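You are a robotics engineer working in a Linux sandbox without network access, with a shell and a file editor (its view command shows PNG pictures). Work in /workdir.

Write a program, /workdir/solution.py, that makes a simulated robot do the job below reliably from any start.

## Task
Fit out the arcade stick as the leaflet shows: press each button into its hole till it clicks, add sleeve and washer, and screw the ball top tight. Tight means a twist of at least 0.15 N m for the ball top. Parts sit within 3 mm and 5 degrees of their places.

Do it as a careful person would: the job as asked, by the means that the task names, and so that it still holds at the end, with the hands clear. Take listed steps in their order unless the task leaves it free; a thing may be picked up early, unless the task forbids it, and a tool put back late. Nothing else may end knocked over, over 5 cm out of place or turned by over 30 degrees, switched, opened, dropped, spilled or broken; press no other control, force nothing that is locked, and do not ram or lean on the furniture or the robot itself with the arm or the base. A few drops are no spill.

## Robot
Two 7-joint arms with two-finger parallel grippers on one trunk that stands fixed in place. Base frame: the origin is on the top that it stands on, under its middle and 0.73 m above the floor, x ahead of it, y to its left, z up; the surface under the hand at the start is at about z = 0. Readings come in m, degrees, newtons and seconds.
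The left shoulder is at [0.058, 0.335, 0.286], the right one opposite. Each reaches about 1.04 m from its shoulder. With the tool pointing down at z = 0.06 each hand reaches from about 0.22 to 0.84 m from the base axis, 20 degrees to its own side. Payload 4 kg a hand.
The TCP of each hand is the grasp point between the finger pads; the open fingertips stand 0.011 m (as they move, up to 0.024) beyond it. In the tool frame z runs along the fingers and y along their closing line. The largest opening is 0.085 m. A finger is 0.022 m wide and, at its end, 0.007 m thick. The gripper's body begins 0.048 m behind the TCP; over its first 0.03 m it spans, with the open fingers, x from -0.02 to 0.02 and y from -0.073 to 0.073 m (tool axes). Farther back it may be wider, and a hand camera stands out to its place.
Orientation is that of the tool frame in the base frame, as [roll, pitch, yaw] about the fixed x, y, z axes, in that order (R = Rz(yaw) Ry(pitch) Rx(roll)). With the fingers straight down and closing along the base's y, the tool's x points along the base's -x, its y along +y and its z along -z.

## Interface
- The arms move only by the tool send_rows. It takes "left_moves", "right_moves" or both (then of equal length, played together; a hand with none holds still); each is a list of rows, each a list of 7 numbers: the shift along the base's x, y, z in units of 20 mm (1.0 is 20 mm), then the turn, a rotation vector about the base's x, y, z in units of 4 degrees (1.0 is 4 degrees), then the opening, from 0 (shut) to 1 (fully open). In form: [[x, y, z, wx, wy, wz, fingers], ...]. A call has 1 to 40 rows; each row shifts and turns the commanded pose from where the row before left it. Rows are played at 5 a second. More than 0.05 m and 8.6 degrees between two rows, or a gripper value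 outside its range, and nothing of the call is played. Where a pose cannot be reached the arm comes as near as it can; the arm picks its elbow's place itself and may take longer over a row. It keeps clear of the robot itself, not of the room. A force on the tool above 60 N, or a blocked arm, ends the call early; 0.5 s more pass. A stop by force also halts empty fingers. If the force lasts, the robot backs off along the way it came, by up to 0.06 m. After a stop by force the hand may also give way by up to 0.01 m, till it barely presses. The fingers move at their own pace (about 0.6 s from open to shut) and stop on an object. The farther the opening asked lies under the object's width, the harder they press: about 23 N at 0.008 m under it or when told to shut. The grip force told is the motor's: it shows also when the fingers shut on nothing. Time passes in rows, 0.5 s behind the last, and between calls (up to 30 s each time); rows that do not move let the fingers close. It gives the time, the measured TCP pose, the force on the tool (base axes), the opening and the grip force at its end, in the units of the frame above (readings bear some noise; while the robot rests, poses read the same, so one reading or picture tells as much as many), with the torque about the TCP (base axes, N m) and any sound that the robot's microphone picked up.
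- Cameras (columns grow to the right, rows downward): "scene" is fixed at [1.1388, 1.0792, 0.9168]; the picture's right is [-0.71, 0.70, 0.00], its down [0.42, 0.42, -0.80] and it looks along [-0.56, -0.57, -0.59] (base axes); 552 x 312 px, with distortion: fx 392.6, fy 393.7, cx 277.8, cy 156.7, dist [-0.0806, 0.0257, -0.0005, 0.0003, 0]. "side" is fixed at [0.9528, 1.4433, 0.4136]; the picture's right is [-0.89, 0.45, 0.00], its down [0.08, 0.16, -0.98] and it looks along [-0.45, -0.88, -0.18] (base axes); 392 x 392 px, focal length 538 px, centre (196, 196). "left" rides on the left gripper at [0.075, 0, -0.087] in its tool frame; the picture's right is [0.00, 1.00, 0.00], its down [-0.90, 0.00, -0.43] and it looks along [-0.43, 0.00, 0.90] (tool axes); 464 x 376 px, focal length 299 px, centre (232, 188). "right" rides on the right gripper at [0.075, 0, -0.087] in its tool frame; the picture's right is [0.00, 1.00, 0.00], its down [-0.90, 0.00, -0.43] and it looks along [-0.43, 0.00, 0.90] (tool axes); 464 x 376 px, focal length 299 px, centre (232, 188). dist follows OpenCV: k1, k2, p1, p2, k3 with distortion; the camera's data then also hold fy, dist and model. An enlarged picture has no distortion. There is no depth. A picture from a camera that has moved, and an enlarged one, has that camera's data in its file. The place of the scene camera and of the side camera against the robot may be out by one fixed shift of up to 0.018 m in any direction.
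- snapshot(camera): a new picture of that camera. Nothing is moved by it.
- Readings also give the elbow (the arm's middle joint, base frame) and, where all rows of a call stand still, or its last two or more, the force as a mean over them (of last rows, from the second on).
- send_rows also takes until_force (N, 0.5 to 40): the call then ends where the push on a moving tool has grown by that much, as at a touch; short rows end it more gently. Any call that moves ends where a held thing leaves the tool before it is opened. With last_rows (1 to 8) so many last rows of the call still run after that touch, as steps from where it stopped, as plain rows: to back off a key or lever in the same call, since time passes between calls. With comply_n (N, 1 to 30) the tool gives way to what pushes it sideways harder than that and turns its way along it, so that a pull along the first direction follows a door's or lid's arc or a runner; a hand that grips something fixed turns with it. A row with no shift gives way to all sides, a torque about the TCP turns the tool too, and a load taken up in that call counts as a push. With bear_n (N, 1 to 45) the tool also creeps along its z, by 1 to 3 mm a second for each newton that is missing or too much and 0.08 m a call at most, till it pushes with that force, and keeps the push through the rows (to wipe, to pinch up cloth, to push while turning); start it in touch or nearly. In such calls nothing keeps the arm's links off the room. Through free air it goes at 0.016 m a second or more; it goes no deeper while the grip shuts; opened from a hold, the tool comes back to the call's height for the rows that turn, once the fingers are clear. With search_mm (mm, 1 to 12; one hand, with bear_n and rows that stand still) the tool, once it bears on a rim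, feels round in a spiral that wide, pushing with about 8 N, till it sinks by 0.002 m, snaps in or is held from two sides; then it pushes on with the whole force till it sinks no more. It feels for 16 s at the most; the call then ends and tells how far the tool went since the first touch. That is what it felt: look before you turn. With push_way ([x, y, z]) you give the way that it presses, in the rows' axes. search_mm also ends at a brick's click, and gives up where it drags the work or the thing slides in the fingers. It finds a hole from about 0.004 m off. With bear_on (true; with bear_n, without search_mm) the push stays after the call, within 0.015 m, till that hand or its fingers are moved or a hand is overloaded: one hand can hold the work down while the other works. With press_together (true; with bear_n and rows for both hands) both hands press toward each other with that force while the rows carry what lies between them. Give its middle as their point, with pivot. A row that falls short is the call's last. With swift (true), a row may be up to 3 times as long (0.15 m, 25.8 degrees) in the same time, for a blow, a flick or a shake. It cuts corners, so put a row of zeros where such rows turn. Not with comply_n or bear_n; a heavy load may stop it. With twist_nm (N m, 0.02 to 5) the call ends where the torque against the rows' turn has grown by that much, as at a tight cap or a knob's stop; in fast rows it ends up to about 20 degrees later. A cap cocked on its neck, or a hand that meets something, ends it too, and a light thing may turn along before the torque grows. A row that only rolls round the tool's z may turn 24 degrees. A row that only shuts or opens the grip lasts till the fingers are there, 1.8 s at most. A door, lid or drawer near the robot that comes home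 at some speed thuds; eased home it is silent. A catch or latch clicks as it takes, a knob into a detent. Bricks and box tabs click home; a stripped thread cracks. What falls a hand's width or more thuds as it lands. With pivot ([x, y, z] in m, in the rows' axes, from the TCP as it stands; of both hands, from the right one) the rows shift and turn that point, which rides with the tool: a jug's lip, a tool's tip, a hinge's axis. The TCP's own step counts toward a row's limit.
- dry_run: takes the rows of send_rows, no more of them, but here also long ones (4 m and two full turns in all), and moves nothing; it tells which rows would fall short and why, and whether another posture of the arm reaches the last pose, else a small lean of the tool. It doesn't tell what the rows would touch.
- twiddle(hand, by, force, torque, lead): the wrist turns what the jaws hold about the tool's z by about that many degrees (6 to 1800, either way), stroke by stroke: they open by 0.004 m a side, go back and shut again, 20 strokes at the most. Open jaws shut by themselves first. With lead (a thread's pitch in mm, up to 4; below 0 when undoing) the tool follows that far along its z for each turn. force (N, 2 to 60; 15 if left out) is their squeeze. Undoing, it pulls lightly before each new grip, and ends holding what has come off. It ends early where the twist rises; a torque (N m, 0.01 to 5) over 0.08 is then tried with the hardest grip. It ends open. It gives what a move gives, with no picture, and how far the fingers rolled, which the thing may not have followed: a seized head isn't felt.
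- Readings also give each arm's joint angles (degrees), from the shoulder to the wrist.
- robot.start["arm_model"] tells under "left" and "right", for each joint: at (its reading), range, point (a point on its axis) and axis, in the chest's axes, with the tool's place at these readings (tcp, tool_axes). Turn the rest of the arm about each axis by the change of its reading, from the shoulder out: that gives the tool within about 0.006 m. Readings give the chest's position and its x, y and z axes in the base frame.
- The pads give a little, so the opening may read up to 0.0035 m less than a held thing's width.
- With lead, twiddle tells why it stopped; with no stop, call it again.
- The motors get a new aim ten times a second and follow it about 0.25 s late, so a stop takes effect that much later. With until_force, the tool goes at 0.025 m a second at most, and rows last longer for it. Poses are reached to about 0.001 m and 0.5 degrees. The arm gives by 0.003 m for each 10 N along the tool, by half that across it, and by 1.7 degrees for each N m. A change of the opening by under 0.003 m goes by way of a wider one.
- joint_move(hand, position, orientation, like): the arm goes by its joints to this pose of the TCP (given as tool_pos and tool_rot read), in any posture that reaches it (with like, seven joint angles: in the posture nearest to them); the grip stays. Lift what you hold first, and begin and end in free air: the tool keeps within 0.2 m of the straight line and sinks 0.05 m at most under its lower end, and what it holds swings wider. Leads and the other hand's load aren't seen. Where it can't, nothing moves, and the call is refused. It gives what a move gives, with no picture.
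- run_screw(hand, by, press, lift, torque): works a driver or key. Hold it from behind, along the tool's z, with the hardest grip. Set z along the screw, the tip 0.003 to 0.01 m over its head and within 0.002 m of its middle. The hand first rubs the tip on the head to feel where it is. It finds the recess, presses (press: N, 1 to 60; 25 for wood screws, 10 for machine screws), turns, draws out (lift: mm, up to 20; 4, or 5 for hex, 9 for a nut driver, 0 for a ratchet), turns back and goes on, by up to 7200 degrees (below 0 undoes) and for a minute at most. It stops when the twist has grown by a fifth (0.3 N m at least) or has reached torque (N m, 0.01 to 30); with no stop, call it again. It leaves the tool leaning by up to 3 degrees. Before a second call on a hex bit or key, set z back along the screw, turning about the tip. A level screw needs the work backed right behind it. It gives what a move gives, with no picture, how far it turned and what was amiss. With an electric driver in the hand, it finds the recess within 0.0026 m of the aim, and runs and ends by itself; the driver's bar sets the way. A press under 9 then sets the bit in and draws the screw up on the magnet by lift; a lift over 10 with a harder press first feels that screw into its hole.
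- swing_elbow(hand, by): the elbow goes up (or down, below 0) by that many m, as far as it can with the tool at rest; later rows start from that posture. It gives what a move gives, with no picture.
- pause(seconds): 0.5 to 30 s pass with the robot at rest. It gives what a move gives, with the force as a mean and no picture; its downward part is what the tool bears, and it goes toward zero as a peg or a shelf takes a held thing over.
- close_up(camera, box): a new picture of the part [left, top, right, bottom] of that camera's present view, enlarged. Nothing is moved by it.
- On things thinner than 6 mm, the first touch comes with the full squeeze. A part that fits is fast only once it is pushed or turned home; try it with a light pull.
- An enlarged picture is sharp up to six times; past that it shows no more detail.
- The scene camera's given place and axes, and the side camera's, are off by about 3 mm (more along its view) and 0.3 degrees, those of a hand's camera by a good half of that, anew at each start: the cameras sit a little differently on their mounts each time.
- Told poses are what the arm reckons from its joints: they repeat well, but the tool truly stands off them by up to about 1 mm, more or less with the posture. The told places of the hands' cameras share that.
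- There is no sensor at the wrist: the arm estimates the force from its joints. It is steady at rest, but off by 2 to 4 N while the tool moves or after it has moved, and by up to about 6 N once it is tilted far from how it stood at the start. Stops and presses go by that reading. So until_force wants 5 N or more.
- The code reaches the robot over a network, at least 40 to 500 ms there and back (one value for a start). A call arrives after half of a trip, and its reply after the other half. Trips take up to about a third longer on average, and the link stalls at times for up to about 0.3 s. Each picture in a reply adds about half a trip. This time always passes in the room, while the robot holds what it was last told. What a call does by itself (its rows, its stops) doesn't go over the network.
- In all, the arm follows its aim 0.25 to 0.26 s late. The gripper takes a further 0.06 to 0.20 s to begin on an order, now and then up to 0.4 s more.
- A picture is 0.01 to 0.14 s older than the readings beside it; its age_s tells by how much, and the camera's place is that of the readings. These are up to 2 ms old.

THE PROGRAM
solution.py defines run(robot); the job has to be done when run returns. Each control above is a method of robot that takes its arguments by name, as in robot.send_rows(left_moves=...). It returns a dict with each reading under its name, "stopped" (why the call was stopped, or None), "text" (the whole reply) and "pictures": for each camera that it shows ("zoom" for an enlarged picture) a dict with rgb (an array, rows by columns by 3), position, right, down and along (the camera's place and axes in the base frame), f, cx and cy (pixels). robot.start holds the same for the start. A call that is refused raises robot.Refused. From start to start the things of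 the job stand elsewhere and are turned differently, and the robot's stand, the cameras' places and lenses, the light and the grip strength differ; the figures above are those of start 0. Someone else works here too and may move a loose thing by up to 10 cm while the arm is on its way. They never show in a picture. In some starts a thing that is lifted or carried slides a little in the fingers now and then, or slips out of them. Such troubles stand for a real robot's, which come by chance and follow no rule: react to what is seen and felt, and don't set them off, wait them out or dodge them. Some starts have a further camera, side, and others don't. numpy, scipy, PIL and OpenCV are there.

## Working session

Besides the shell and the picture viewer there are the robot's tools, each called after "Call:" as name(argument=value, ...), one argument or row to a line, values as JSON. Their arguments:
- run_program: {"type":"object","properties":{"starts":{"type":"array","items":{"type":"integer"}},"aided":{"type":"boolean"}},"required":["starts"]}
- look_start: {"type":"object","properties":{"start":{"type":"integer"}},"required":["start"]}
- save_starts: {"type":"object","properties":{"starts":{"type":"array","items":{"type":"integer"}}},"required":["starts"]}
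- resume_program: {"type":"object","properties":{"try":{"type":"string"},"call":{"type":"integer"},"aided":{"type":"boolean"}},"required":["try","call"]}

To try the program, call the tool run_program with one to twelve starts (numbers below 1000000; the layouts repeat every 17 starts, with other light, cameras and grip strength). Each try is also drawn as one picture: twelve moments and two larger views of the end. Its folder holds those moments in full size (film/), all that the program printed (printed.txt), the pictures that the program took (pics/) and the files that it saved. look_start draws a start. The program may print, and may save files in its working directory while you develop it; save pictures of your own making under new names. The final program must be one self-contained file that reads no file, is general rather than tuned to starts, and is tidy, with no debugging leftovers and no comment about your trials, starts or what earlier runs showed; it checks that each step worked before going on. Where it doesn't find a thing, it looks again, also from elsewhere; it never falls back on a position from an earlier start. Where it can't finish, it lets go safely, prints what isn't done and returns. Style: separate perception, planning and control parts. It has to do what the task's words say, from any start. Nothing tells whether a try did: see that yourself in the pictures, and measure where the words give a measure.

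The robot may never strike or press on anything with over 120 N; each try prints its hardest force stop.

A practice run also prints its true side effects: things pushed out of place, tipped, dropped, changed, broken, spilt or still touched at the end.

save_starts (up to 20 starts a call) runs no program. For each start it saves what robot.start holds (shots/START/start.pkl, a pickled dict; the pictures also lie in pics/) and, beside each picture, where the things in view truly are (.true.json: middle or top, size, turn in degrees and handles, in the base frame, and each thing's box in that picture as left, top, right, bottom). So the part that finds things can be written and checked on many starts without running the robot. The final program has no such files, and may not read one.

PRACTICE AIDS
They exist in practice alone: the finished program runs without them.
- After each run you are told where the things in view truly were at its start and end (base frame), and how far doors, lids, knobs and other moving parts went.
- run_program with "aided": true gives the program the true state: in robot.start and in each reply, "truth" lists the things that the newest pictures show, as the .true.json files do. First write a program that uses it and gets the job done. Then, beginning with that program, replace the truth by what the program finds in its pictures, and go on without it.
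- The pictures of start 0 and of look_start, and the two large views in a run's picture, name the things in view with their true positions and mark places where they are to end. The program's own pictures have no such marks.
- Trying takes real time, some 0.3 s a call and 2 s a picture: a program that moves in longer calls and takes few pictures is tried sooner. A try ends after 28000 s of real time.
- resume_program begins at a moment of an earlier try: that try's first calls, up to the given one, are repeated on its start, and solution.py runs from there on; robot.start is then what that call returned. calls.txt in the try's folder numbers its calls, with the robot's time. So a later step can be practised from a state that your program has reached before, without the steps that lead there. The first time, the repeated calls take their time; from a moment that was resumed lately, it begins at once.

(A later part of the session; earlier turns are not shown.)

View /workdir/runs/022_start103/film.png

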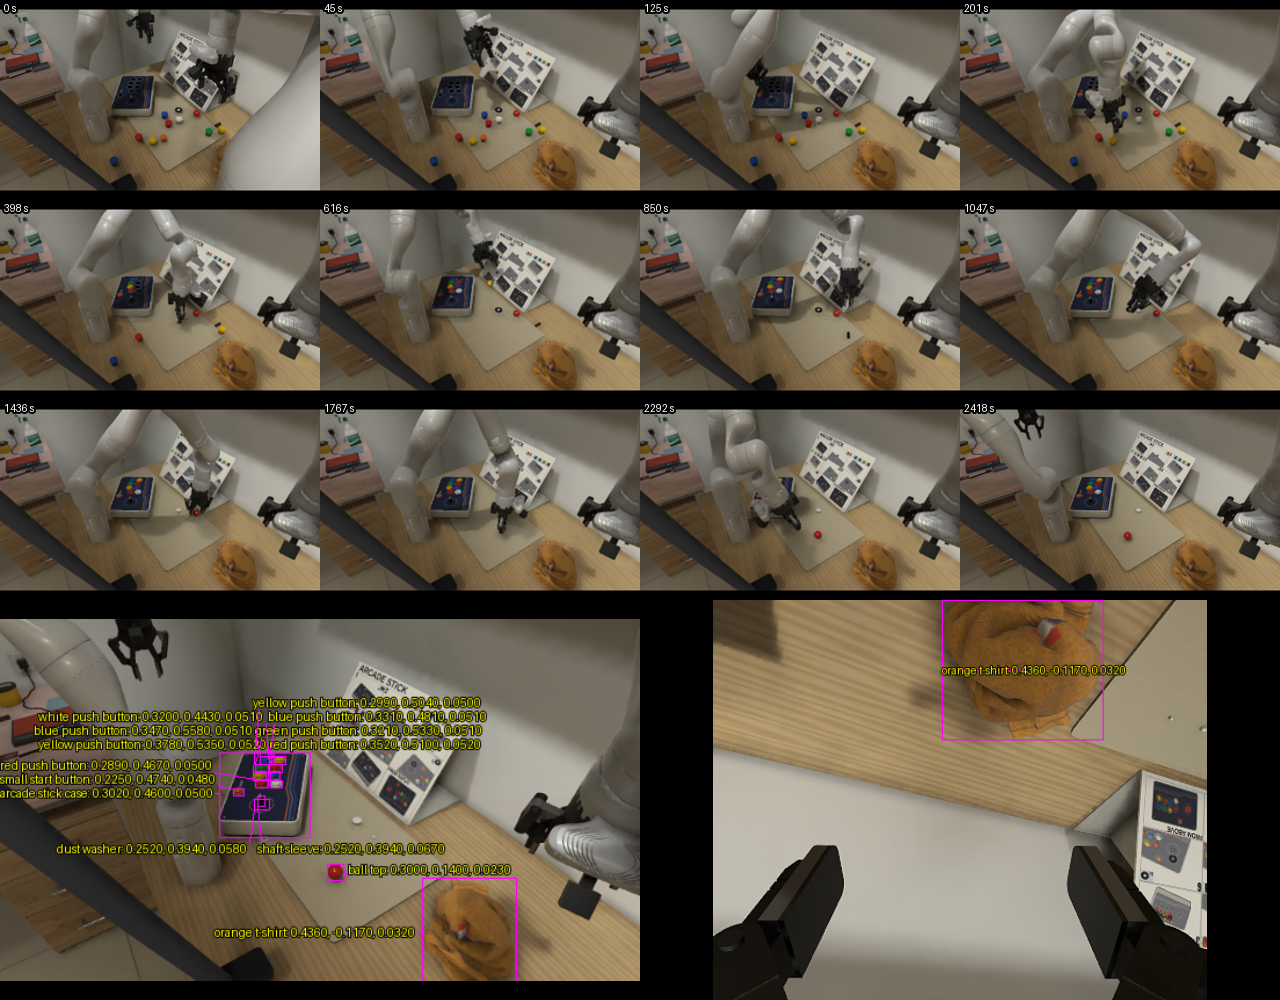

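```bash
cd /workdir && sed -n 960,1090p runs/022_start103/calls.log | cut -c1-260
```

```text
   # >> look_at_place ('washer', 0, 0.001)
617 joint_move l t 1156.2 real 1845 [0.2813, 0.4179, 0.1654] [180.0, 10.0, 39.9] F [-2.4, -0.5, -0.3] gap 0.0432 q [26, 16, 62, 128, -17, 56, 8]  
618 send_rows l t 1157.4 real 1847 [0.2811, 0.4179, 0.1651] [180.0, 10.0, 39.9] F [-1.8, -0.3, 0.0] gap 0.0432 q [26, 16, 62, 128, -17, 56, 8]  
619 snapshot left 
620 snapshot left 
   # case [300.8 458.9  58.9] [-0.91 -1.54 53.34] moved [-0.2  0.3  0. ] share 0.98
621 close_up left 
   # place washer [251.7 393.2  59.2] ax [-0.029  0.005  1.   ] tilt 1.7 sc 0.68 offset [-0.1  0.   0.7] 
   # >> attempt ('ball', 0, 0.0425)
   # >> inspect_ball 
622 joint_move l t 1162.8 real 1857 [0.5236, 0.2198, 0.1415] [180.0, 9.9, 59.9] F [-1.0, 0.1, -0.3] gap 0.0428 q [40, 44, 55, 93, -45, 73, -32]  
623 send_rows l t 1163.9 real 1859 [0.5236, 0.2202, 0.1417] [180.0, 9.9, 60.0] F [-0.9, -0.2, -0.3] gap 0.0428 q [39, 44, 55, 93, -45, 73, -32]  
624 close_up left 
   # hole None
625 joint_move l t 1168.7 real 1866 [0.4448, 0.191, 0.1724] [176.5, 18.8, -46.7] F [-1.5, 0.3, -0.5] gap 0.0428 q [22, 35, -2, 87, 6, 77, 20]  
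626 joint_move l t 1171.0 real 1869 [0.4897, 0.1268, 0.1417] [179.8, 9.9, -100.3] F [-1.1, 1.8, 1.0] gap 0.0428 q [12, 39, -32, 91, 31, 64, 46]  
627 send_rows l t 1172.3 real 1871 [0.4896, 0.127, 0.1418] [179.8, 9.9, -100.2] F [-0.5, 1.7, 0.6] gap 0.0428 q [12, 39, -32, 91, 31, 64, 46]  
628 close_up left 
   # hole None
629 joint_move l t 1177.6 real 1879 [0.3861, 0.2178, 0.1693] [179.9, 22.1, 160.3] F [1.6, 0.3, 1.2] gap 0.0432 q [-46, 33, -90, 136, 69, 42, 109]  
630 send_rows l t 1178.8 real 1880 [0.3861, 0.2178, 0.1693] [179.9, 22.1, 159.8] F [0.8, 0.6, 2.1] gap 0.0428 q [-47, 33, -90, 136, 69, 42, 110]  
631 close_up left 
   # hole None
632 joint_move l t 1185.0 real 1887 [0.5045, 0.1884, 0.1988] [175.5, 10.7, -62.4] F [-0.7, 2.2, 1.5] gap 0.0428 q [11, 36, -16, 80, 12, 77, 33]  
633 joint_move l t 1186.9 real 1889 [0.5371, 0.144, 0.1415] [-179.9, 10.2, -40.0] F [-0.9, 0.8, 1.0] gap 0.0428 q [23, 43, 0, 75, 3, 72, 16]  
634 send_rows l t 1188.1 real 1891 [0.537, 0.1441, 0.1422] [-179.9, 10.1, -40.1] F [-0.9, 1.0, 1.3] gap 0.0428 q [23, 43, 0, 75, 3, 72, 16]  
635 close_up left 
   # hole None
   # >> approach  ('ball', 0, 0.0425)
   # plan_pick ball [498.4 176.8  19.3] ax [0. 0. 1.] tilt 0.0 sc 0.86 lean<= 0 -> [] cpu 0.3
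   # plan_pick ball [498.4 176.8  19.3] ax [0. 0. 1.] tilt 0.0 sc 0.86 lean<= 0 -> [] cpu 0.3
   # plan_pick ball [498.4 176.8  19.3] ax [0. 0. 1.] tilt 0.0 sc 0.86 lean<= 90 -> ('cost 1.5 clear 6.6', 'lean', 0, 'low', np.False_) cpu 0.7
636 joint_move l t 1192.5 real 1897 [0.4981, 0.1772, 0.1312] [-180.0, 0.1, -49.9] F [0.9, -0.4, -0.2] gap 0.0432 q [19, 32, -1, 98, 0, 50, 30]  
637 send_rows l t 1193.7 real 1899 [0.4978, 0.1771, 0.1312] [179.9, 0.0, -49.9] F [0.1, -0.7, 0.2] gap 0.0428 q [19, 32, -1, 98, 0, 50, 30]  
638 send_rows l t 1195.5 real 1900 [0.4978, 0.1771, 0.1311] [179.9, 0.0, -49.9] F [0.1, -0.7, -0.1] gap 0.0552 q [19, 32, -1, 98, 0, 50, 30]  
639 close_up left 
   # identify ball [498. 177.  20.] -> ball [497.6 177.6  20.7] ax [0. 0. 1.] tilt 0.0 sc 0.87 
640 snapshot left 
641 close_up left 
   # identify white [517. 155.  20.] -> None 
642 close_up left 
   # identify sleeve [457. 240.  20.] -> None 
   # plan_pick ball [497.6 177.6  20.7] ax [0. 0. 1.] tilt 0.0 sc 0.87 lean<= 0 -> [] cpu 0.2
   # plan_pick ball [497.6 177.6  20.7] ax [0. 0. 1.] tilt 0.0 sc 0.87 lean<= 0 -> [] cpu 0.3
   # plan_pick ball [497.6 177.6  20.7] ax [0. 0. 1.] tilt 0.0 sc 0.87 lean<= 90 -> ('cost 1.2 clear 6.6', 'lean', 0, 'low', np.False_) cpu 0.7
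643 joint_move l t 1202.7 real 1914 [0.497, 0.1777, 0.1308] [179.9, 0.1, -49.9] F [-0.2, -1.1, 0.3] gap 0.0548 q [19, 32, -1, 98, 0, 50, 30]  
644 send_rows l t 1203.9 real 1916 [0.4972, 0.1777, 0.131] [179.9, 0.0, -49.9] F [-0.3, -0.5, 0.0] gap 0.0548 q [19, 32, -1, 98, 0, 50, 30]  
   # >> pick  
645 send_rows l t 1205.5 real 1918 [0.4972, 0.1777, 0.131] [179.9, 0.0, -49.9] F [-0.3, 0.1, 0.3] gap 0.046 q [19, 32, -1, 98, 0, 50, 30]  
646 send_rows l t 1210.1 real 1922 [0.497, 0.1773, 0.0379] [179.9, 0.1, -49.9] F [0.6, -0.4, 3.2] gap 0.046 q [18, 41, -1, 102, 1, 36, 30] {'until_force': 7.0} 
647 send_rows l t 1211.8 real 1924 [0.4974, 0.1778, 0.0344] [179.9, 0.1, -49.9] F [-0.1, 0.3, 2.6] gap 0.046 q [18, 42, -1, 102, 1, 36, 30] {'until_force': 6.0} 
648 send_rows l t 1213.4 real 1926 [0.4976, 0.1779, 0.0343] [-180.0, 0.0, -50.2] F [-0.1, -0.6, 2.3] gap 0.0332 q [18, 42, -1, 103, 1, 36, 30]  
649 send_rows l t 1217.1 real 1932 [0.4981, 0.1777, 0.1311] [-180.0, 0.0, -50.2] F [-1.0, 1.1, -2.0] gap 0.0332 q [18, 32, -1, 98, 1, 50, 30]  
650 close_up left 
   # held ball [ 0.  0. 14.] ax [ 0.  0. -1.] tilt 180.0 sc 0.00 -> ball [ 0.3  0.7 12.1] ax [-0.  0. -1.] tilt 180.0 sc 0.92 
   # >> put_down ('ball', 0, 0.0425)
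651 send_rows l t 1219.6 real 1937 [0.4976, 0.1778, 0.1377] [-180.0, 0.0, -50.2] F [0.8, 1.8, -1.2] gap 0.0332 q [18, 31, -2, 98, 1, 51, 30]  
652 joint_move l t 1220.8 real 1939 [0.4982, 0.1793, 0.1371] [-180.0, 0.1, -48.0] F [-0.1, 1.0, 0.9] gap 0.0332 q [19, 31, 1, 98, -1, 51, 30]  
653 send_rows l t 1222.0 real 1941 [0.4982, 0.1792, 0.1373] [-180.0, 0.0, -48.0] F [0.1, 1.3, 1.0] gap 0.0332 q [19, 31, 1, 98, 0, 51, 30]  
654 close_up left 
   # held ball [ 0.3  0.7 12.1] ax [ 0.  0. -1.] tilt 180.0 sc 0.00 -> ball [ 0.4  0.2 11.9] ax [ 0.  0. -1.] tilt 180.0 sc 0.88 
655 send_rows l t 1227.5 real 1950 [0.4978, 0.1786, 0.0412] [-180.0, 0.1, -48.0] F [0.2, 0.1, 1.1] gap 0.0332 q [19, 41, 0, 102, 0, 37, 29] {'until_force': 7.0} 
656 send_rows l t 1230.3 real 1954 [0.4986, 0.1785, 0.0344] [-180.0, 0.1, -48.0] F [0.5, 0.0, 1.4] gap 0.0332 q [19, 42, 0, 102, 0, 36, 29] {'until_force': 5.0} stopped in row 10 (left hand): TOUCH
657 send_rows l t 1232.0 real 1956 [0.4987, 0.1785, 0.0344] [-180.0, 0.1, -48.0] F [0.9, -0.4, 1.0] gap 0.0396 q [19, 42, 0, 102, 0, 36, 29]  
658 send_rows l t 1235.6 real 1960 [0.4985, 0.1799, 0.137] [-180.0, 0.0, -48.0] F [-1.3, 1.0, -1.6] gap 0.0396 q [19, 32, 0, 98, 0, 51, 29]  
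   # >> attempt ('ball', 0, 0.0425)
   # >> inspect_ball 
659 joint_move l t 1238.0 real 1963 [0.5068, 0.1277, 0.1448] [-179.9, 10.0, -80.0] F [-0.7, 1.0, 1.8] gap 0.0396 q [29, 38, -1, 85, 9, 64, 46]  
660 send_rows l t 1239.2 real 1964 [0.5069, 0.1281, 0.1451] [-179.9, 10.0, -79.9] F [-1.0, 1.4, 0.5] gap 0.0396 q [29, 38, -1, 85, 9, 64, 46]  
661 close_up left 
   # hole None
662 joint_move l t 1243.4 real 1970 [0.4807, 0.1928, 0.1749] [-178.9, 13.8, -8.6] F [-1.4, 0.7, 0.9] gap 0.0396 q [36, 37, 31, 85, -17, 77, 7]  
663 joint_move l t 1246.4 real 1973 [0.5238, 0.2217, 0.1448] [179.9, 10.1, 59.9] F [0.3, 0.1, 0.9] gap 0.0396 q [39, 44, 56, 92, -45, 74, -32]  
664 send_rows l t 1247.6 real 1975 [0.5241, 0.2218, 0.145] [179.9, 10.1, 59.8] F [0.0, -0.1, 0.8] gap 0.0396 q [39, 44, 56, 92, -45, 74, -32]  
665 close_up left 
   # hole None
666 joint_move l t 1253.0 real 1982 [0.3872, 0.2188, 0.1723] [180.0, 21.8, 160.0] F [0.3, 1.0, 1.8] gap 0.0396 q [86, 44, 109, 138, -68, 62, -99]  
667 send_rows l t 1254.2 real 1983 [0.3872, 0.2187, 0.1724] [180.0, 21.8, 160.0] F [0.2, 0.9, 1.9] gap 0.0396 q [86, 44, 109, 138, -68, 62, -99]  
668 close_up left 
   # hole None
669 joint_move l t 1260.7 real 1992 [0.3594, 0.1267, 0.1442] [179.9, 34.0, -160.2] F [-0.1, 0.2, 1.0] gap 0.0396 q [96, 25, 44, 133, -140, -26, -112]  
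670 send_rows l t 1261.9 real 1993 [0.3598, 0.1269, 0.1443] [179.9, 34.0, -160.2] F [-0.6, 0.4, 1.2] gap 0.0396 q [96, 25, 44, 133, -140, -26, -112]  
671 close_up left 
   # hole None
   # >> approach  ('ball', 0, 0.0425)
   # plan_pick ball [498.7 178.   22.5] ax [0. 0. 1.] tilt 0.0 sc 0.00 lean<= 0 -> [] cpu 0.2
   # plan_pick ball [498.7 178.   22.5] ax [0. 0. 1.] tilt 0.0 sc 0.00 lean<= 0 -> [] cpu 0.2
   # plan_pick ball [498.7 178.   22.5] ax [0. 0. 1.] tilt 0.0 sc 0.00 lean<= 90 -> ('cost 2.4 clear 6.6', 'lean', 0, 'low', np.False_) cpu 0.8
672 joint_move l t 1268.4 real 2002 [0.4455, 0.1569, 0.1741] [165.4, 6.1, 171.0] F [-1.2, 0.0, -0.7] gap 0.0396 q [27, 25, -12, 104, -155, -56, -45]  
673 joint_move l t 1270.8 real 2005 [0.4989, 0.1781, 0.131] [179.9, 0.1, 160.0] F [-0.2, 0.6, 1.1] gap 0.0396 q [-3, 37, -34, 97, -155, -54, -21]  
674 send_rows l t 1272.0 real 2006 [0.4988, 0.1781, 0.1312] [179.9, 0.2, 160.1] F [0.3, 0.0, 0.5] gap 0.0396 q [-3, 37, -34, 97, -155, -54, -21]  
675 send_rows l t 1273.8 real 2008 [0.4988, 0.1781, 0.1311] [179.9, 0.1, 160.1] F [0.3, -0.4, 0.4] gap 0.0556 q [-3, 37, -34, 97, -155, -54, -21]  
676 close_up left 
   # identify ball [499. 178.  23.] -> ball [498.8 177.4  21.1] ax [-0.  0.  1.] tilt 0.0 sc 0.84 
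677 snapshot left 
678 close_up left 
   # identify white [511. 146.  20.] -> None 
   # plan_pick ball [498.8 177.4  21.1] ax [0. 0. 1.] tilt 0.0 sc 0.84 lean<= 0 -> [] cpu 0.2
   # plan_pick ball [498.8 177.4  21.1] ax [0. 0. 1.] tilt 0.0 sc 0.84 lean<= 0 -> [] cpu 0.2
   # plan_pick ball [498.8 177.4  21.1] ax [0. 0. 1.] tilt 0.0 sc 0.84 lean<= 90 -> ('cost 1.1 clear 6.6', 'lean', 0, 'low', np.False_) cpu 0.7
679 joint_move l t 1279.8 real 2019 [0.4988, 0.1781, 0.1311] [179.9, 0.1, 160.1] F [0.1, -0.2, 0.1] gap 0.0556 q [-3, 37, -34, 97, -155, -54, -21]  
680 send_rows l t 1281.0 real 2020 [0.4988, 0.1781, 0.1311] [179.9, 0.1, 160.1] F [0.0, -0.1, 0.5] gap 0.0556 q [-3, 37, -34, 97, -155, -54, -21]  
   # >> pick  
681 send_rows l t 1282.7 real 2022 [0.4988, 0.1781, 0.1311] [179.9, 0.1, 160.1] F [-0.2, -0.3, 0.5] gap 0.0456 q [-3, 37, -34, 97, -155, -54, -21]  
682 send_rows l t 1287.3 real 2026 [0.4985, 0.1779, 0.0378] [179.9, 0.1, 160.0] F [-0.5, 0.0, 2.5] gap 0.0456 q [1, 46, -28, 102, -148, -41, -27] {'until_force': 7.0} 
683 send_rows l t 1289.0 real 2028 [0.4988, 0.1777, 0.0347] [179.9, 0.1, 160.0] F [-0.2, -0.1, 2.0] gap 0.0456 q [1, 46, -28, 102, -148, -40, -27] {'until_force': 6.0} 
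684 send_rows l t 1290.8 real 2031 [0.4988, 0.1772, 0.0351] [-179.9, -0.4, 160.0] F [-0.9, 0.1, 1.1] gap 0.034 q [1, 46, -29, 101, -149, -41, -26]  
685 send_rows l t 1294.3 real 2037 [0.4985, 0.1783, 0.131] [-179.9, -0.4, 160.0] F [-0.7, 0.9, -0.6] gap 0.0336 q [-4, 37, -35, 97, -155, -54, -21]  
686 close_up left 
   # held ball [ 0.  0. 14.] ax [ 0.  0. -1.] tilt 180.0 sc 0.00 -> ball [-0.5 -0.3 13.2] ax [ 0. -0. -1.] tilt 180.0 sc 0.86 
   # >> put_down ('ball', 0, 0.0425)
687 send_rows l t 1296.7 real 2042 [0.4986, 0.1783, 0.1385] [-179.9, -0.3, 160.0] F [-0.6, 0.3, 1.4] gap 0.0336 q [-4, 37, -36, 96, -155, -56, -21]  
688 joint_move l t 1297.9 real 2044 [0.4979, 0.1786, 0.1386] [-179.9, -0.3, 156.2] F [0.7, 1.2, -0.1] gap 0.034 q [-3, 36, -35, 96, -156, -55, -17]  
689 send_rows l t 1299.1 real 2045 [0.498, 0.1787, 0.1386] [-179.9, -0.3, 156.3] F [1.0, 0.4, 0.0] gap 0.034 q [-3, 36, -35, 96, -156, -55, -17]  
690 close_up left 
   # held ball [-0.5 -0.3 13.2] ax [ 0.  0. -1.] tilt 180.0 sc 0.00 -> ball [-0.7 -0.3 14. ] ax [-0.  0. -1.] tilt 180.0 sc 0.84 
691 send_rows l t 1304.5 real 2054 [0.4977, 0.1789, 0.0429] [-179.9, 0.2, 155.7] F [-0.4, -1.0, 1.3] gap 0.0336 q [0, 45, -30, 102, -148, -41, -22] {'until_force': 7.0} 
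692 send_rows l t 1307.4 real 2058 [0.4978, 0.1785, 0.0353] [-179.9, 0.2, 155.8] F [-1.7, 0.0, 2.3] gap 0.0336 q [0, 46, -29, 102, -148, -40, -23] {'until_force': 5.0} stopped in row 10 (left hand): TOUCH
693 send_rows l t 1309.2 real 2061 [0.4978, 0.1785, 0.0353] [179.6, 0.3, 155.8] F [-1.5, -1.5, 1.9] gap 0.04 q [1, 46, -29, 102, -147, -40, -23]  
694 send_rows l t 1312.8 real 2064 [0.4972, 0.1784, 0.1391] [-179.9, 0.3, 155.8] F [0.0, 0.9, -1.3] gap 0.04 q [-4, 36, -36, 97, -155, -55, -17]  
   # >> attempt ('ball', 0, 0.0425)
   # >> inspect_ball 
695 joint_move l t 1315.2 real 2067 [0.46, 0.2106, 0.1438] [179.8, 10.0, 139.8] F [0.4, -1.2, 0.3] gap 0.04 q [-19, 29, -45, 114, -152, -38, -1]  
696 send_rows l t 1316.4 real 2068 [0.4598, 0.2104, 0.144] [179.9, 9.9, 139.8] F [0.5, -1.0, 0.3] gap 0.04 q [-19, 29, -45, 114, -152, -38, -1]  
697 close_up left 
   # hole None
698 joint_move l t 1320.0 real 2073 [0.5396, 0.1964, 0.219] [144.0, 4.9, 87.5] F [0.2, -1.1, 1.1] gap 0.04 q [1, 15, -22, 122, -122, -14, 18]  
699 joint_move l t 1325.7 real 2078 [0.537, 0.1454, 0.1444] [179.9, 9.8, -40.0] F [-1.3, -1.4, -0.3] gap 0.04 q [47, 49, 48, 77, -30, 77, 41]  
700 send_rows l t 1326.9 real 2079 [0.537, 0.1453, 0.1443] [179.9, 9.8, -40.0] F [-1.4, -1.5, 0.0] gap 0.04 q [47, 49, 48, 77, -30, 77, 41]  
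701 close_up left 
   # hole None
```

```bash
cd /workdir && cat src/60_job.py
```

```text
TRIES_PER_STEP = 16
SEARCHES_PER_STEP = 4
PATIENCE = 2600     # s; after this long, a setback ends the job
TIGHT = 0.28        # N m; well over the 0.15 that counts as tight
THREAD_PITCH = 1.0  # mm
LOOKING_GAP = 0.055  # the camera looks between the fingers


class Job:
    """Takes the leaflet's steps in their order, and checks each before it goes on."""

    def __init__(self, robot):
        self.world = World()
        self.rig = Rig(robot, self.world)
        self.lookout = Lookout(robot, self.rig)
        self.done = 0           # steps that are finished; a further fitted part is in place but not yet fast
        self.lost_at = None     # where a part was last seen that has gone missing since
        self.setbacks = 0       # in this step
        self.regrips = 0        # in this step
        self.misses = 0         # of the ball top on its stud
        self.tight = False      # whether the ball top has stood the twist

    @property
    def arm(self):
        return self.rig.working

    def noise(self, count):
        """Random costs, so that a try after a setback differs from the one before."""
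        return self.rig.rng.random(count) * min(0.8 * (self.setbacks + max(self.regrips - 2, 0)), 3)

    # ---- Getting hold of a part

    def doubt(self, part, why):
        """Forgets a loose part that is not as it was thought to be, so that it is looked for anew."""
        if part in self.world.loose:
            self.world.loose.remove(part)
        self.world.doubts.append(part.middle)
        self.lost_at = part.middle
        return Setback(why)

    def fitters(self, step):
        """Shoulders of the arms that can put in this step's part from a plain grip."""
        shape, found = SHAPES[step[0]], []
        for arm in (self.rig.working, self.rig.idle):
            obstacles = self.rig.obstacles(arm, other_posture=np.zeros(7))
            if any(plan_insertion(obstacles, arm.q, plain_grip(step[0], lean), step)
                   for lean in {0, min(shape.max_lean, 19), -min(shape.max_lean, 19)}):
                found.append(arm.chain.shoulder)
        return found or [self.arm.chain.shoulder]

    def plan_fetch(self, part, step):
        """Grasps of a part, and whether it can go straight in from them or has to be set down in a better way."""
        rig, work, shoulders = self.rig, [part.centre, self.world.home(step).centre], self.fitters(step)

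        def direct(arm, obstacles):
            if part.shape is BALL and part.tilt > 5:
                return []
            return plan_pick(obstacles, arm.q, part, part.shape.max_lean,
                             lambda held, q: plan_insertion(obstacles.without(part), q, held, step), self.noise)

        def to_table(obstacles, *tilts):
            return lambda held, q: plan_put_down(obstacles.without(part), q, held, shoulders, tilts, self.noise)

        def by_way_of_table(tilt):
            return lambda arm, obstacles: plan_pick(obstacles, arm.q, part, 135 if tilt else 90,
                                                    to_table(obstacles, tilt), self.noise)

        def into_the_open(arm, obstacles):
            return plan_pinch(obstacles, arm.q, part, to_table(obstacles, *part.shape.rests, part.tilt), self.noise)

        may_stay = any(shoulder is self.arm.chain.shoulder for shoulder in shoulders)
        for switch in (False, True) if may_stay else (True,):
            for plan in (direct, *map(by_way_of_table, part.shape.rests), into_the_open):
                grasps = rig.choose(plan, work, switch)
                if grasps:
                    return grasps, plan is direct
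        raise self.doubt(part, "no arm can get hold of the part")

    def approach(self, part, step):
        """Brings the open fingers over a part, with a fresh look at it and at what lies around it."""
        looked_from, is_sure = None, False
        for _ in range(5):
            grasps, direct = self.plan_fetch(part, step)
            arm = self.arm
            if looked_from is None and not arm.mount.any() and self.lookout.calibrate():
                continue
            grasp = grasps[self.rig.reach(arm, [g.reach for g in grasps])]
            if is_sure or (looked_from and length(looked_from.p - arm.pose.p) < 0.025
                           and length(rotvec_of(looked_from.R.T @ arm.pose.R)) < 0.6):
                return part, grasp, direct
            if arm.gap < LOOKING_GAP - 0.002:
                arm.set_gap(LOOKING_GAP)
            seen = self.lookout.confirm(part)
            if seen is None:
                raise self.doubt(part, "the part is not where it was")
            shift = length(seen.middle - part.middle)
            if shift > 0.008 and (part.shape is BALL or part.shape is SLEEVE and seen.tilt > 45):
                raise Setback("the part has moved")
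            if looked_from is None:
                self.lookout.scan(near=seen.middle)
            is_sure = looked_from is not None and shift < 0.004
            part, looked_from = seen, arm.pose
        raise self.doubt(part, "the hand found no steady way to the part")

    def pick(self, part, grasp):
        """Takes a part up. A washer with no room under it gets a light grip, as a hard one rides over its edge."""
        arm, world, (least, most) = self.arm, self.world, grasp.widths
        lightly = part.shape is WASHER and grasp.low
        arm.set_gap(most + APPROACH_PLAY)
        hover, goal = arm.aim, arm.corrected(grasp.reach.pose)
        touched = arm.feel(goal.shifted(0.003 * UP), 7.0) or arm.feel(goal.shifted(-0.009 * grasp.low * UP), step=0.001)
        if touched and (arm.aim.p - goal.p)[2] > (0.005 if grasp.low else 0.002):
            arm.move(hover)
            raise self.doubt(part, "the fingers met something on their way down")
        if lightly:
            arm.move(arm.aim.shifted(-0.001 * UP))
            arm.ease_shut(WASHER.width - 0.006)
        else:
            if touched:
                arm.move(arm.aim.shifted((tip_reach(least) - tip_reach(arm.gap) + 0.0003) * UP))
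            arm.set_gap(0)
        if not least - (0.0028 if lightly else 0.0045) < arm.gap < most + 0.003:
            arm.set_gap(most + APPROACH_PLAY)
            arm.move(hover)
            why = "the fingers did not close on the part"
            raise Setback(why) if lightly else self.doubt(part, why)
        world.loose.remove(part)
        if part.tilt < 1 and part.shape is not WASHER and not world.over_case(part.centre):
            world.level.append(part.centre[:2])
        arm.held = grasp.held
        arm.move(hover, step=0.004 if lightly else 0.008)
        self.lookout.check_grip()

    def put_down(self, step):
        """Sets the held part on a free and level spot, as upright as the grip allows."""
        arm, rig = self.arm, self.rig
        reaches = plan_put_down(rig.obstacles(arm), arm.q, arm.held, self.fitters(step),
                                (*arm.held.shape.rests, arm.load.tilt), self.noise)
        if not reaches:
            raise Setback("there is no place to set the part down")
        reach = reaches[rig.reach(arm, reaches)]
        target = arm.held.out_of_frame(reach.pose)
        self.lookout.check_grip()
        hover, goal = arm.aim, arm.corrected(pose_for(arm.held, target, reach.pose.R))
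        if not arm.feel(goal.shifted(0.005 * UP), 7.0):
            arm.feel(goal.shifted(-0.011 * UP), 5.0, step=0.0012)
        elif (arm.aim.p - goal.p)[2] > 0.009:
            arm.move(hover)
            self.world.level = [spot for spot in self.world.level if length(spot - target.centre[:2]) > 0.04]
            raise Setback("something lies where the part was to be set down")
        self.let_go()
        arm.move(hover, step=0.008)

    def let_go(self):
        part = self.arm.load
        self.arm.release(max(self.arm.gap, part.shape.width) + RELEASE_PLAY)
        self.lookout.add_part(part)

    # ---- Putting it in

    def height(self):
        """Of the held part's grip point over the panel."""
        return self.world.case.to_local(self.arm.load.centre)[2]

    def carry(self, step):
        """Takes the held part over its place; tells whether the grip allows it to be put in."""
        arm = self.arm
        for _ in range(4):
            reaches = self.rig.choose(lambda _, obstacles: plan_insertion(obstacles, arm.q, arm.held, step),
                                      [self.world.home(step).centre], switch=False)
            if not reaches:
                return False
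            self.rig.reach(arm, reaches)
            self.lookout.check_grip()
            if self.lookout.track_case() and angle_between(arm.load.axis, self.world.case.R[:, 2]) < 9:
                return True
        raise Setback("the part could not be brought over its place")

    def line_up(self, step):
        """Brings the held part, by sight, to just over its hole or the stud."""
        arm, height = self.arm, FITTINGS[self.arm.held.shape].entry + 0.005
        for _ in range(3):
            arm.move(arm.corrected(pose_for(arm.held, self.world.home(step, height), arm.pose.R)))
            self.lookout.check_grip()
            if not self.lookout.track_case():
                raise Setback("the case has moved")
            if length(arm.load.centre - self.world.home(step, height).centre) < 0.0015:
                break
        arm.move(arm.corrected(pose_for(arm.held, self.world.home(step, height - 0.002), arm.pose.R)))

    def insert(self, step):
        """Lowers the held part into its hole or onto the shaft; tells whether it went in."""
        arm, fitting, normal = self.arm, FITTINGS[self.arm.held.shape], self.world.case.R[:, 2]
        for _ in range(3):
            self.line_up(step)
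            goal = release_pose(self.rig.obstacles(arm), arm.q, arm.held, step, arm.pose.R)
            if goal is None:
                return False
            over, goal = arm.aim, arm.corrected(goal)
            arm.feel(goal, step=0.002)
            if self.height() > fitting.caught:
                arm.search(-normal, 3)
                if self.height() < fitting.caught and arm.held.shape is not BALL:
                    arm.feel(arm.aim.shifted(normal * min((goal.p - arm.aim.p) @ normal, -0.0002)), step=0.002)
            if self.height() < fitting.caught:
                return True
            arm.move(over, step=0.004)
        self.misses += arm.held.shape is BALL
        return False

    def leave_in_place(self, step):
        """Lets go of the part that has gone in; from now on it counts as part of the case."""
        arm, shape = self.arm, self.arm.held.shape
        if shape is BALL:
            off_axis = arm.pose.R[:, 0] * arm.held.centre[0]
            self.world.fitted.append(arm.load.in_frame(self.world.case))
            if length(off_axis) > 0.0008:
                arm.release(shape.width + RELEASE_PLAY)
                arm.move(arm.aim.shifted(off_axis))
            self.twist()
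        else:
            self.world.fitted.append(self.world.home(step).in_frame(self.world.case))
            arm.release(shape.width + RELEASE_PLAY)
        arm.move(arm.aim.shifted(0.045 * self.world.case.R[:, 2]), step=0.008)

    # ---- Making it fast

    def not_in_place(self, step, seen):
        """Takes the last fitted part back among the loose ones, as it was seen or as lost."""
        self.world.fitted.pop()
        if seen is None or self.lookout.add_part(seen) is None:
            self.lost_at = self.world.home(step).centre
        return Setback("the part is not in its place")

    def press(self, step):
        """Presses a button that rests in its hole till it clicks."""
        rig, world = self.rig, self.world
        reaches = rig.choose(lambda arm, obstacles: plan_press(obstacles, arm.q, world.home(step)), [world.case.p])
        if not reaches:
            raise Setback("no arm can press the button")
        arm, planned = self.arm, world.home(step)
        rig.rise(arm)
        arm.set_gap(0)
        for _ in range(3):
            reach = reaches[rig.reach(arm, reaches)]
            if self.lookout.track_case():
                break
        if length(world.home(step).centre - planned.centre) > 0.005:
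            raise Setback("the case has moved")
        seen, home = self.lookout.check_place(step), world.home(step)
        offset = seen and home.frame.to_local(seen.centre)
        if seen is None or length(offset[:2]) > 0.004 or offset[2] > 0.016 or angle_between(seen.axis, home.axis) > 16:
            raise self.not_in_place(step, seen)
        hover, top = arm.aim, arm.corrected(reach.pose.shifted(home.centre - planned.centre))
        arm.sounds.clear()
        for force in (9, 22, 36):
            arm.move(top.shifted((max(offset[2], 0) + 0.005) * home.axis))
            arm.feel(top.shifted(-0.016 * home.axis), force, step=0.0015)
            if any("snap" in sound for sound in arm.sounds):
                arm.move(hover, step=0.008)
                return
        arm.move(hover, step=0.008)
        seen = self.lookout.check_place(step)
        if seen is None or length(seen.centre - home.centre) > 0.0015 or angle_between(seen.axis, home.axis) > 4:
            raise Setback("the button did not click")

    def look_at_place(self, step):
        """The part of this step as it sits, from up to three sides; raises a setback unless it is near its place."""
        views, seen = [], None
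        for _ in range(3):
            home = self.world.home(step)
            if self.lookout.look_at(home.centre, (0.22, 0.28, 0.34), 35, views):
                views.append(self.arm.snapshot())
                self.lookout.track_case()
                seen, home = self.lookout.check_place(step) or seen, self.world.home(step)
                slack = 0.007 if home.shape is BALL else 0.0025
                if seen and length(seen.centre - home.centre) < slack and angle_between(seen.axis, home.axis) < 10:
                    return seen
        raise self.not_in_place(step, seen)

    def twist(self):
        """Screws the ball top down till a further try no longer turns it."""
        self.tight = False
        for _ in range(8):
            rolled = self.arm.twiddle(1800, TIGHT, THREAD_PITCH)
            if rolled is not None and rolled < 45:
                self.tight = True
                break
        self.arm.set_gap(BALL.width + APPROACH_PLAY + 0.004)

    def screw(self, step):
        """Checks the ball top; if it is on its stud but not tight, takes hold of it again and turns it on."""
        seen = self.look_at_place(step)
        if self.tight and length(seen.centre - self.world.home(step).centre) < 0.0025:
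            return
        held, world = plain_grip("ball", 0), self.world
        reaches = self.rig.choose(
            lambda arm, obstacles: plan_insertion(obstacles.without(seen), arm.q, held, step), [world.case.p])
        if reaches:
            arm = self.arm
            arm.set_gap(BALL.width + APPROACH_PLAY)
            self.rig.reach(arm, reaches)
            hover = arm.aim
            if self.lookout.track_case():
                target = world.home(step, world.case.to_local(seen.centre)[2])
                if not arm.feel(arm.corrected(pose_for(held, target, arm.pose.R)), 7.0):
                    self.twist()
                arm.move(Pose(hover.p, arm.aim.R), step=0.008)
        raise Setback("the ball top had to be turned again")

    # ---- The steps

    def find(self, step):
        """Looks for the step's part, unless it is known. One that turns up in the step's place is left there."""
        world, home = self.world, self.world.home(step)
        if self.lost_at is None and world.loose_ones(home.kind):
            return
        first, self.lost_at = [] if self.lost_at is None else [self.lost_at * [1, 1, 0] + 0.02 * UP], None
        self.lookout.search([home.kind], first, fallen=True)
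        if not world.loose_ones(home.kind):
            world.loose.clear()
            world.doubts.clear()
            raise Setback("the part was not found")
        for part in world.loose_ones(home.kind):
            if length(part.middle - home.middle) < 0.009:
                world.loose.remove(part)
                world.fitted.append(home.in_frame(world.case))
                return

    def next_part(self, step):
        """The loose part that is best taken for a step, with its attitude made sure of; the panel is cleared first."""
        world, parts = self.world, self.world.loose_ones(step[0])
        costs = [p.tilt / 90 + length(p.centre - world.case.p) + 12 * max(0.66 - p.score, 0)
                 - 6 * world.over_case(p.centre) for p in parts]
        part = parts[np.argmin(costs + self.noise(len(parts)))]
        if part.shape is SLEEVE and 45 < part.tilt < 135:
            return self.lookout.inspect_sleeve(part)
        if part.shape is BALL:
            part = self.lookout.inspect_ball(part)
            if self.misses and part.tilt < 5:
                self.misses = 0
                return world.replace(part, Part(part.kind, part.centre, direction(0, 70), part.score))
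        return part

    def attempt(self, step):
        """Takes a step on from however far it has got; tells whether it is finished."""
        self.lookout.case_is_fresh = False
        if len(self.world.fitted) == self.done and self.arm.held is None:
            self.find(step)
        if len(self.world.fitted) == self.done:
            direct = True
            if self.arm.held is None:
                part, grasp, direct = self.approach(self.next_part(step), step)
                self.pick(part, grasp)
            if not (direct and self.carry(step) and self.insert(step)):
                self.put_down(step)
                self.regrips += 1
                return False
            self.leave_in_place(step)
        shape = SHAPES[step[0]]
        if shape is BALL:
            self.screw(step)
        elif shape in (SLEEVE, WASHER):
            self.look_at_place(step)
        else:
            self.press(step)
        return True

    def note_slip(self, step):
        """A part that slipped right over its place may have dropped into it; any other has to be looked for."""
        lost, home = self.arm.load, self.world.home(step)
        self.arm.held = None
        if length((lost.centre - home.centre)[:2]) < 0.012:
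            self.world.fitted.append(home.in_frame(self.world.case))
        else:
            self.lost_at = lost.centre

    def take_step(self, step):
        self.setbacks = self.regrips = self.lookout.vain_searches = 0
        self.world.doubts.clear()
        for _ in range(TRIES_PER_STEP):
            try:
                if self.attempt(step):
                    return True
            except Setback as setback:
                print(f"Step {self.done + 1} ({step[0]}): {setback}.")
                self.setbacks += 1
                if isinstance(setback, Slipped):
                    self.note_slip(step)
            if self.lookout.vain_searches == SEARCHES_PER_STEP or self.arm.reading["t"] > PATIENCE:
                break
        return False

    def prepare(self):
        """Finds the leaflet, the case and the parts."""
        world = self.world
        self.lookout.locate_leaflet()
        self.rig.park(self.rig.idle, [world.leaflet.to_world([u, v, 0]) for u, v in NEAR_AIMS])
        self.lookout.measure_leaflet()
        self.lookout.locate_case()
        self.lookout.calibrate()
        self.lookout.search(SHAPES)

    def withdraw(self):
        """Sets down what may still be held and takes the hands clear."""
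        arm = self.arm
        try:
            if arm.held is not None:
                try:
                    self.put_down(STEPS[self.done])
                except Setback:
                    arm.feel(arm.aim.shifted((-0.005 - arm.load.lowest) * UP), 5.0)
                    self.let_go()
            self.rig.park(arm, [self.world.case.p if self.world.case else arm.pose.p])
        except Setback as setback:
            print(f"The hand stays where it is: {setback}.")

    def run(self):
        try:
            self.prepare()
            while self.done < len(STEPS) and self.take_step(STEPS[self.done]):
                self.done += 1
        except Setback as setback:
            print(f"Cannot begin: {setback}.")
        self.withdraw()
        undone = [step[0] for step in STEPS[self.done:]]
        print("Not done: " + ", ".join(undone) if undone else "The arcade stick is fitted out.")


def run(robot):
    Job(robot).run()
```

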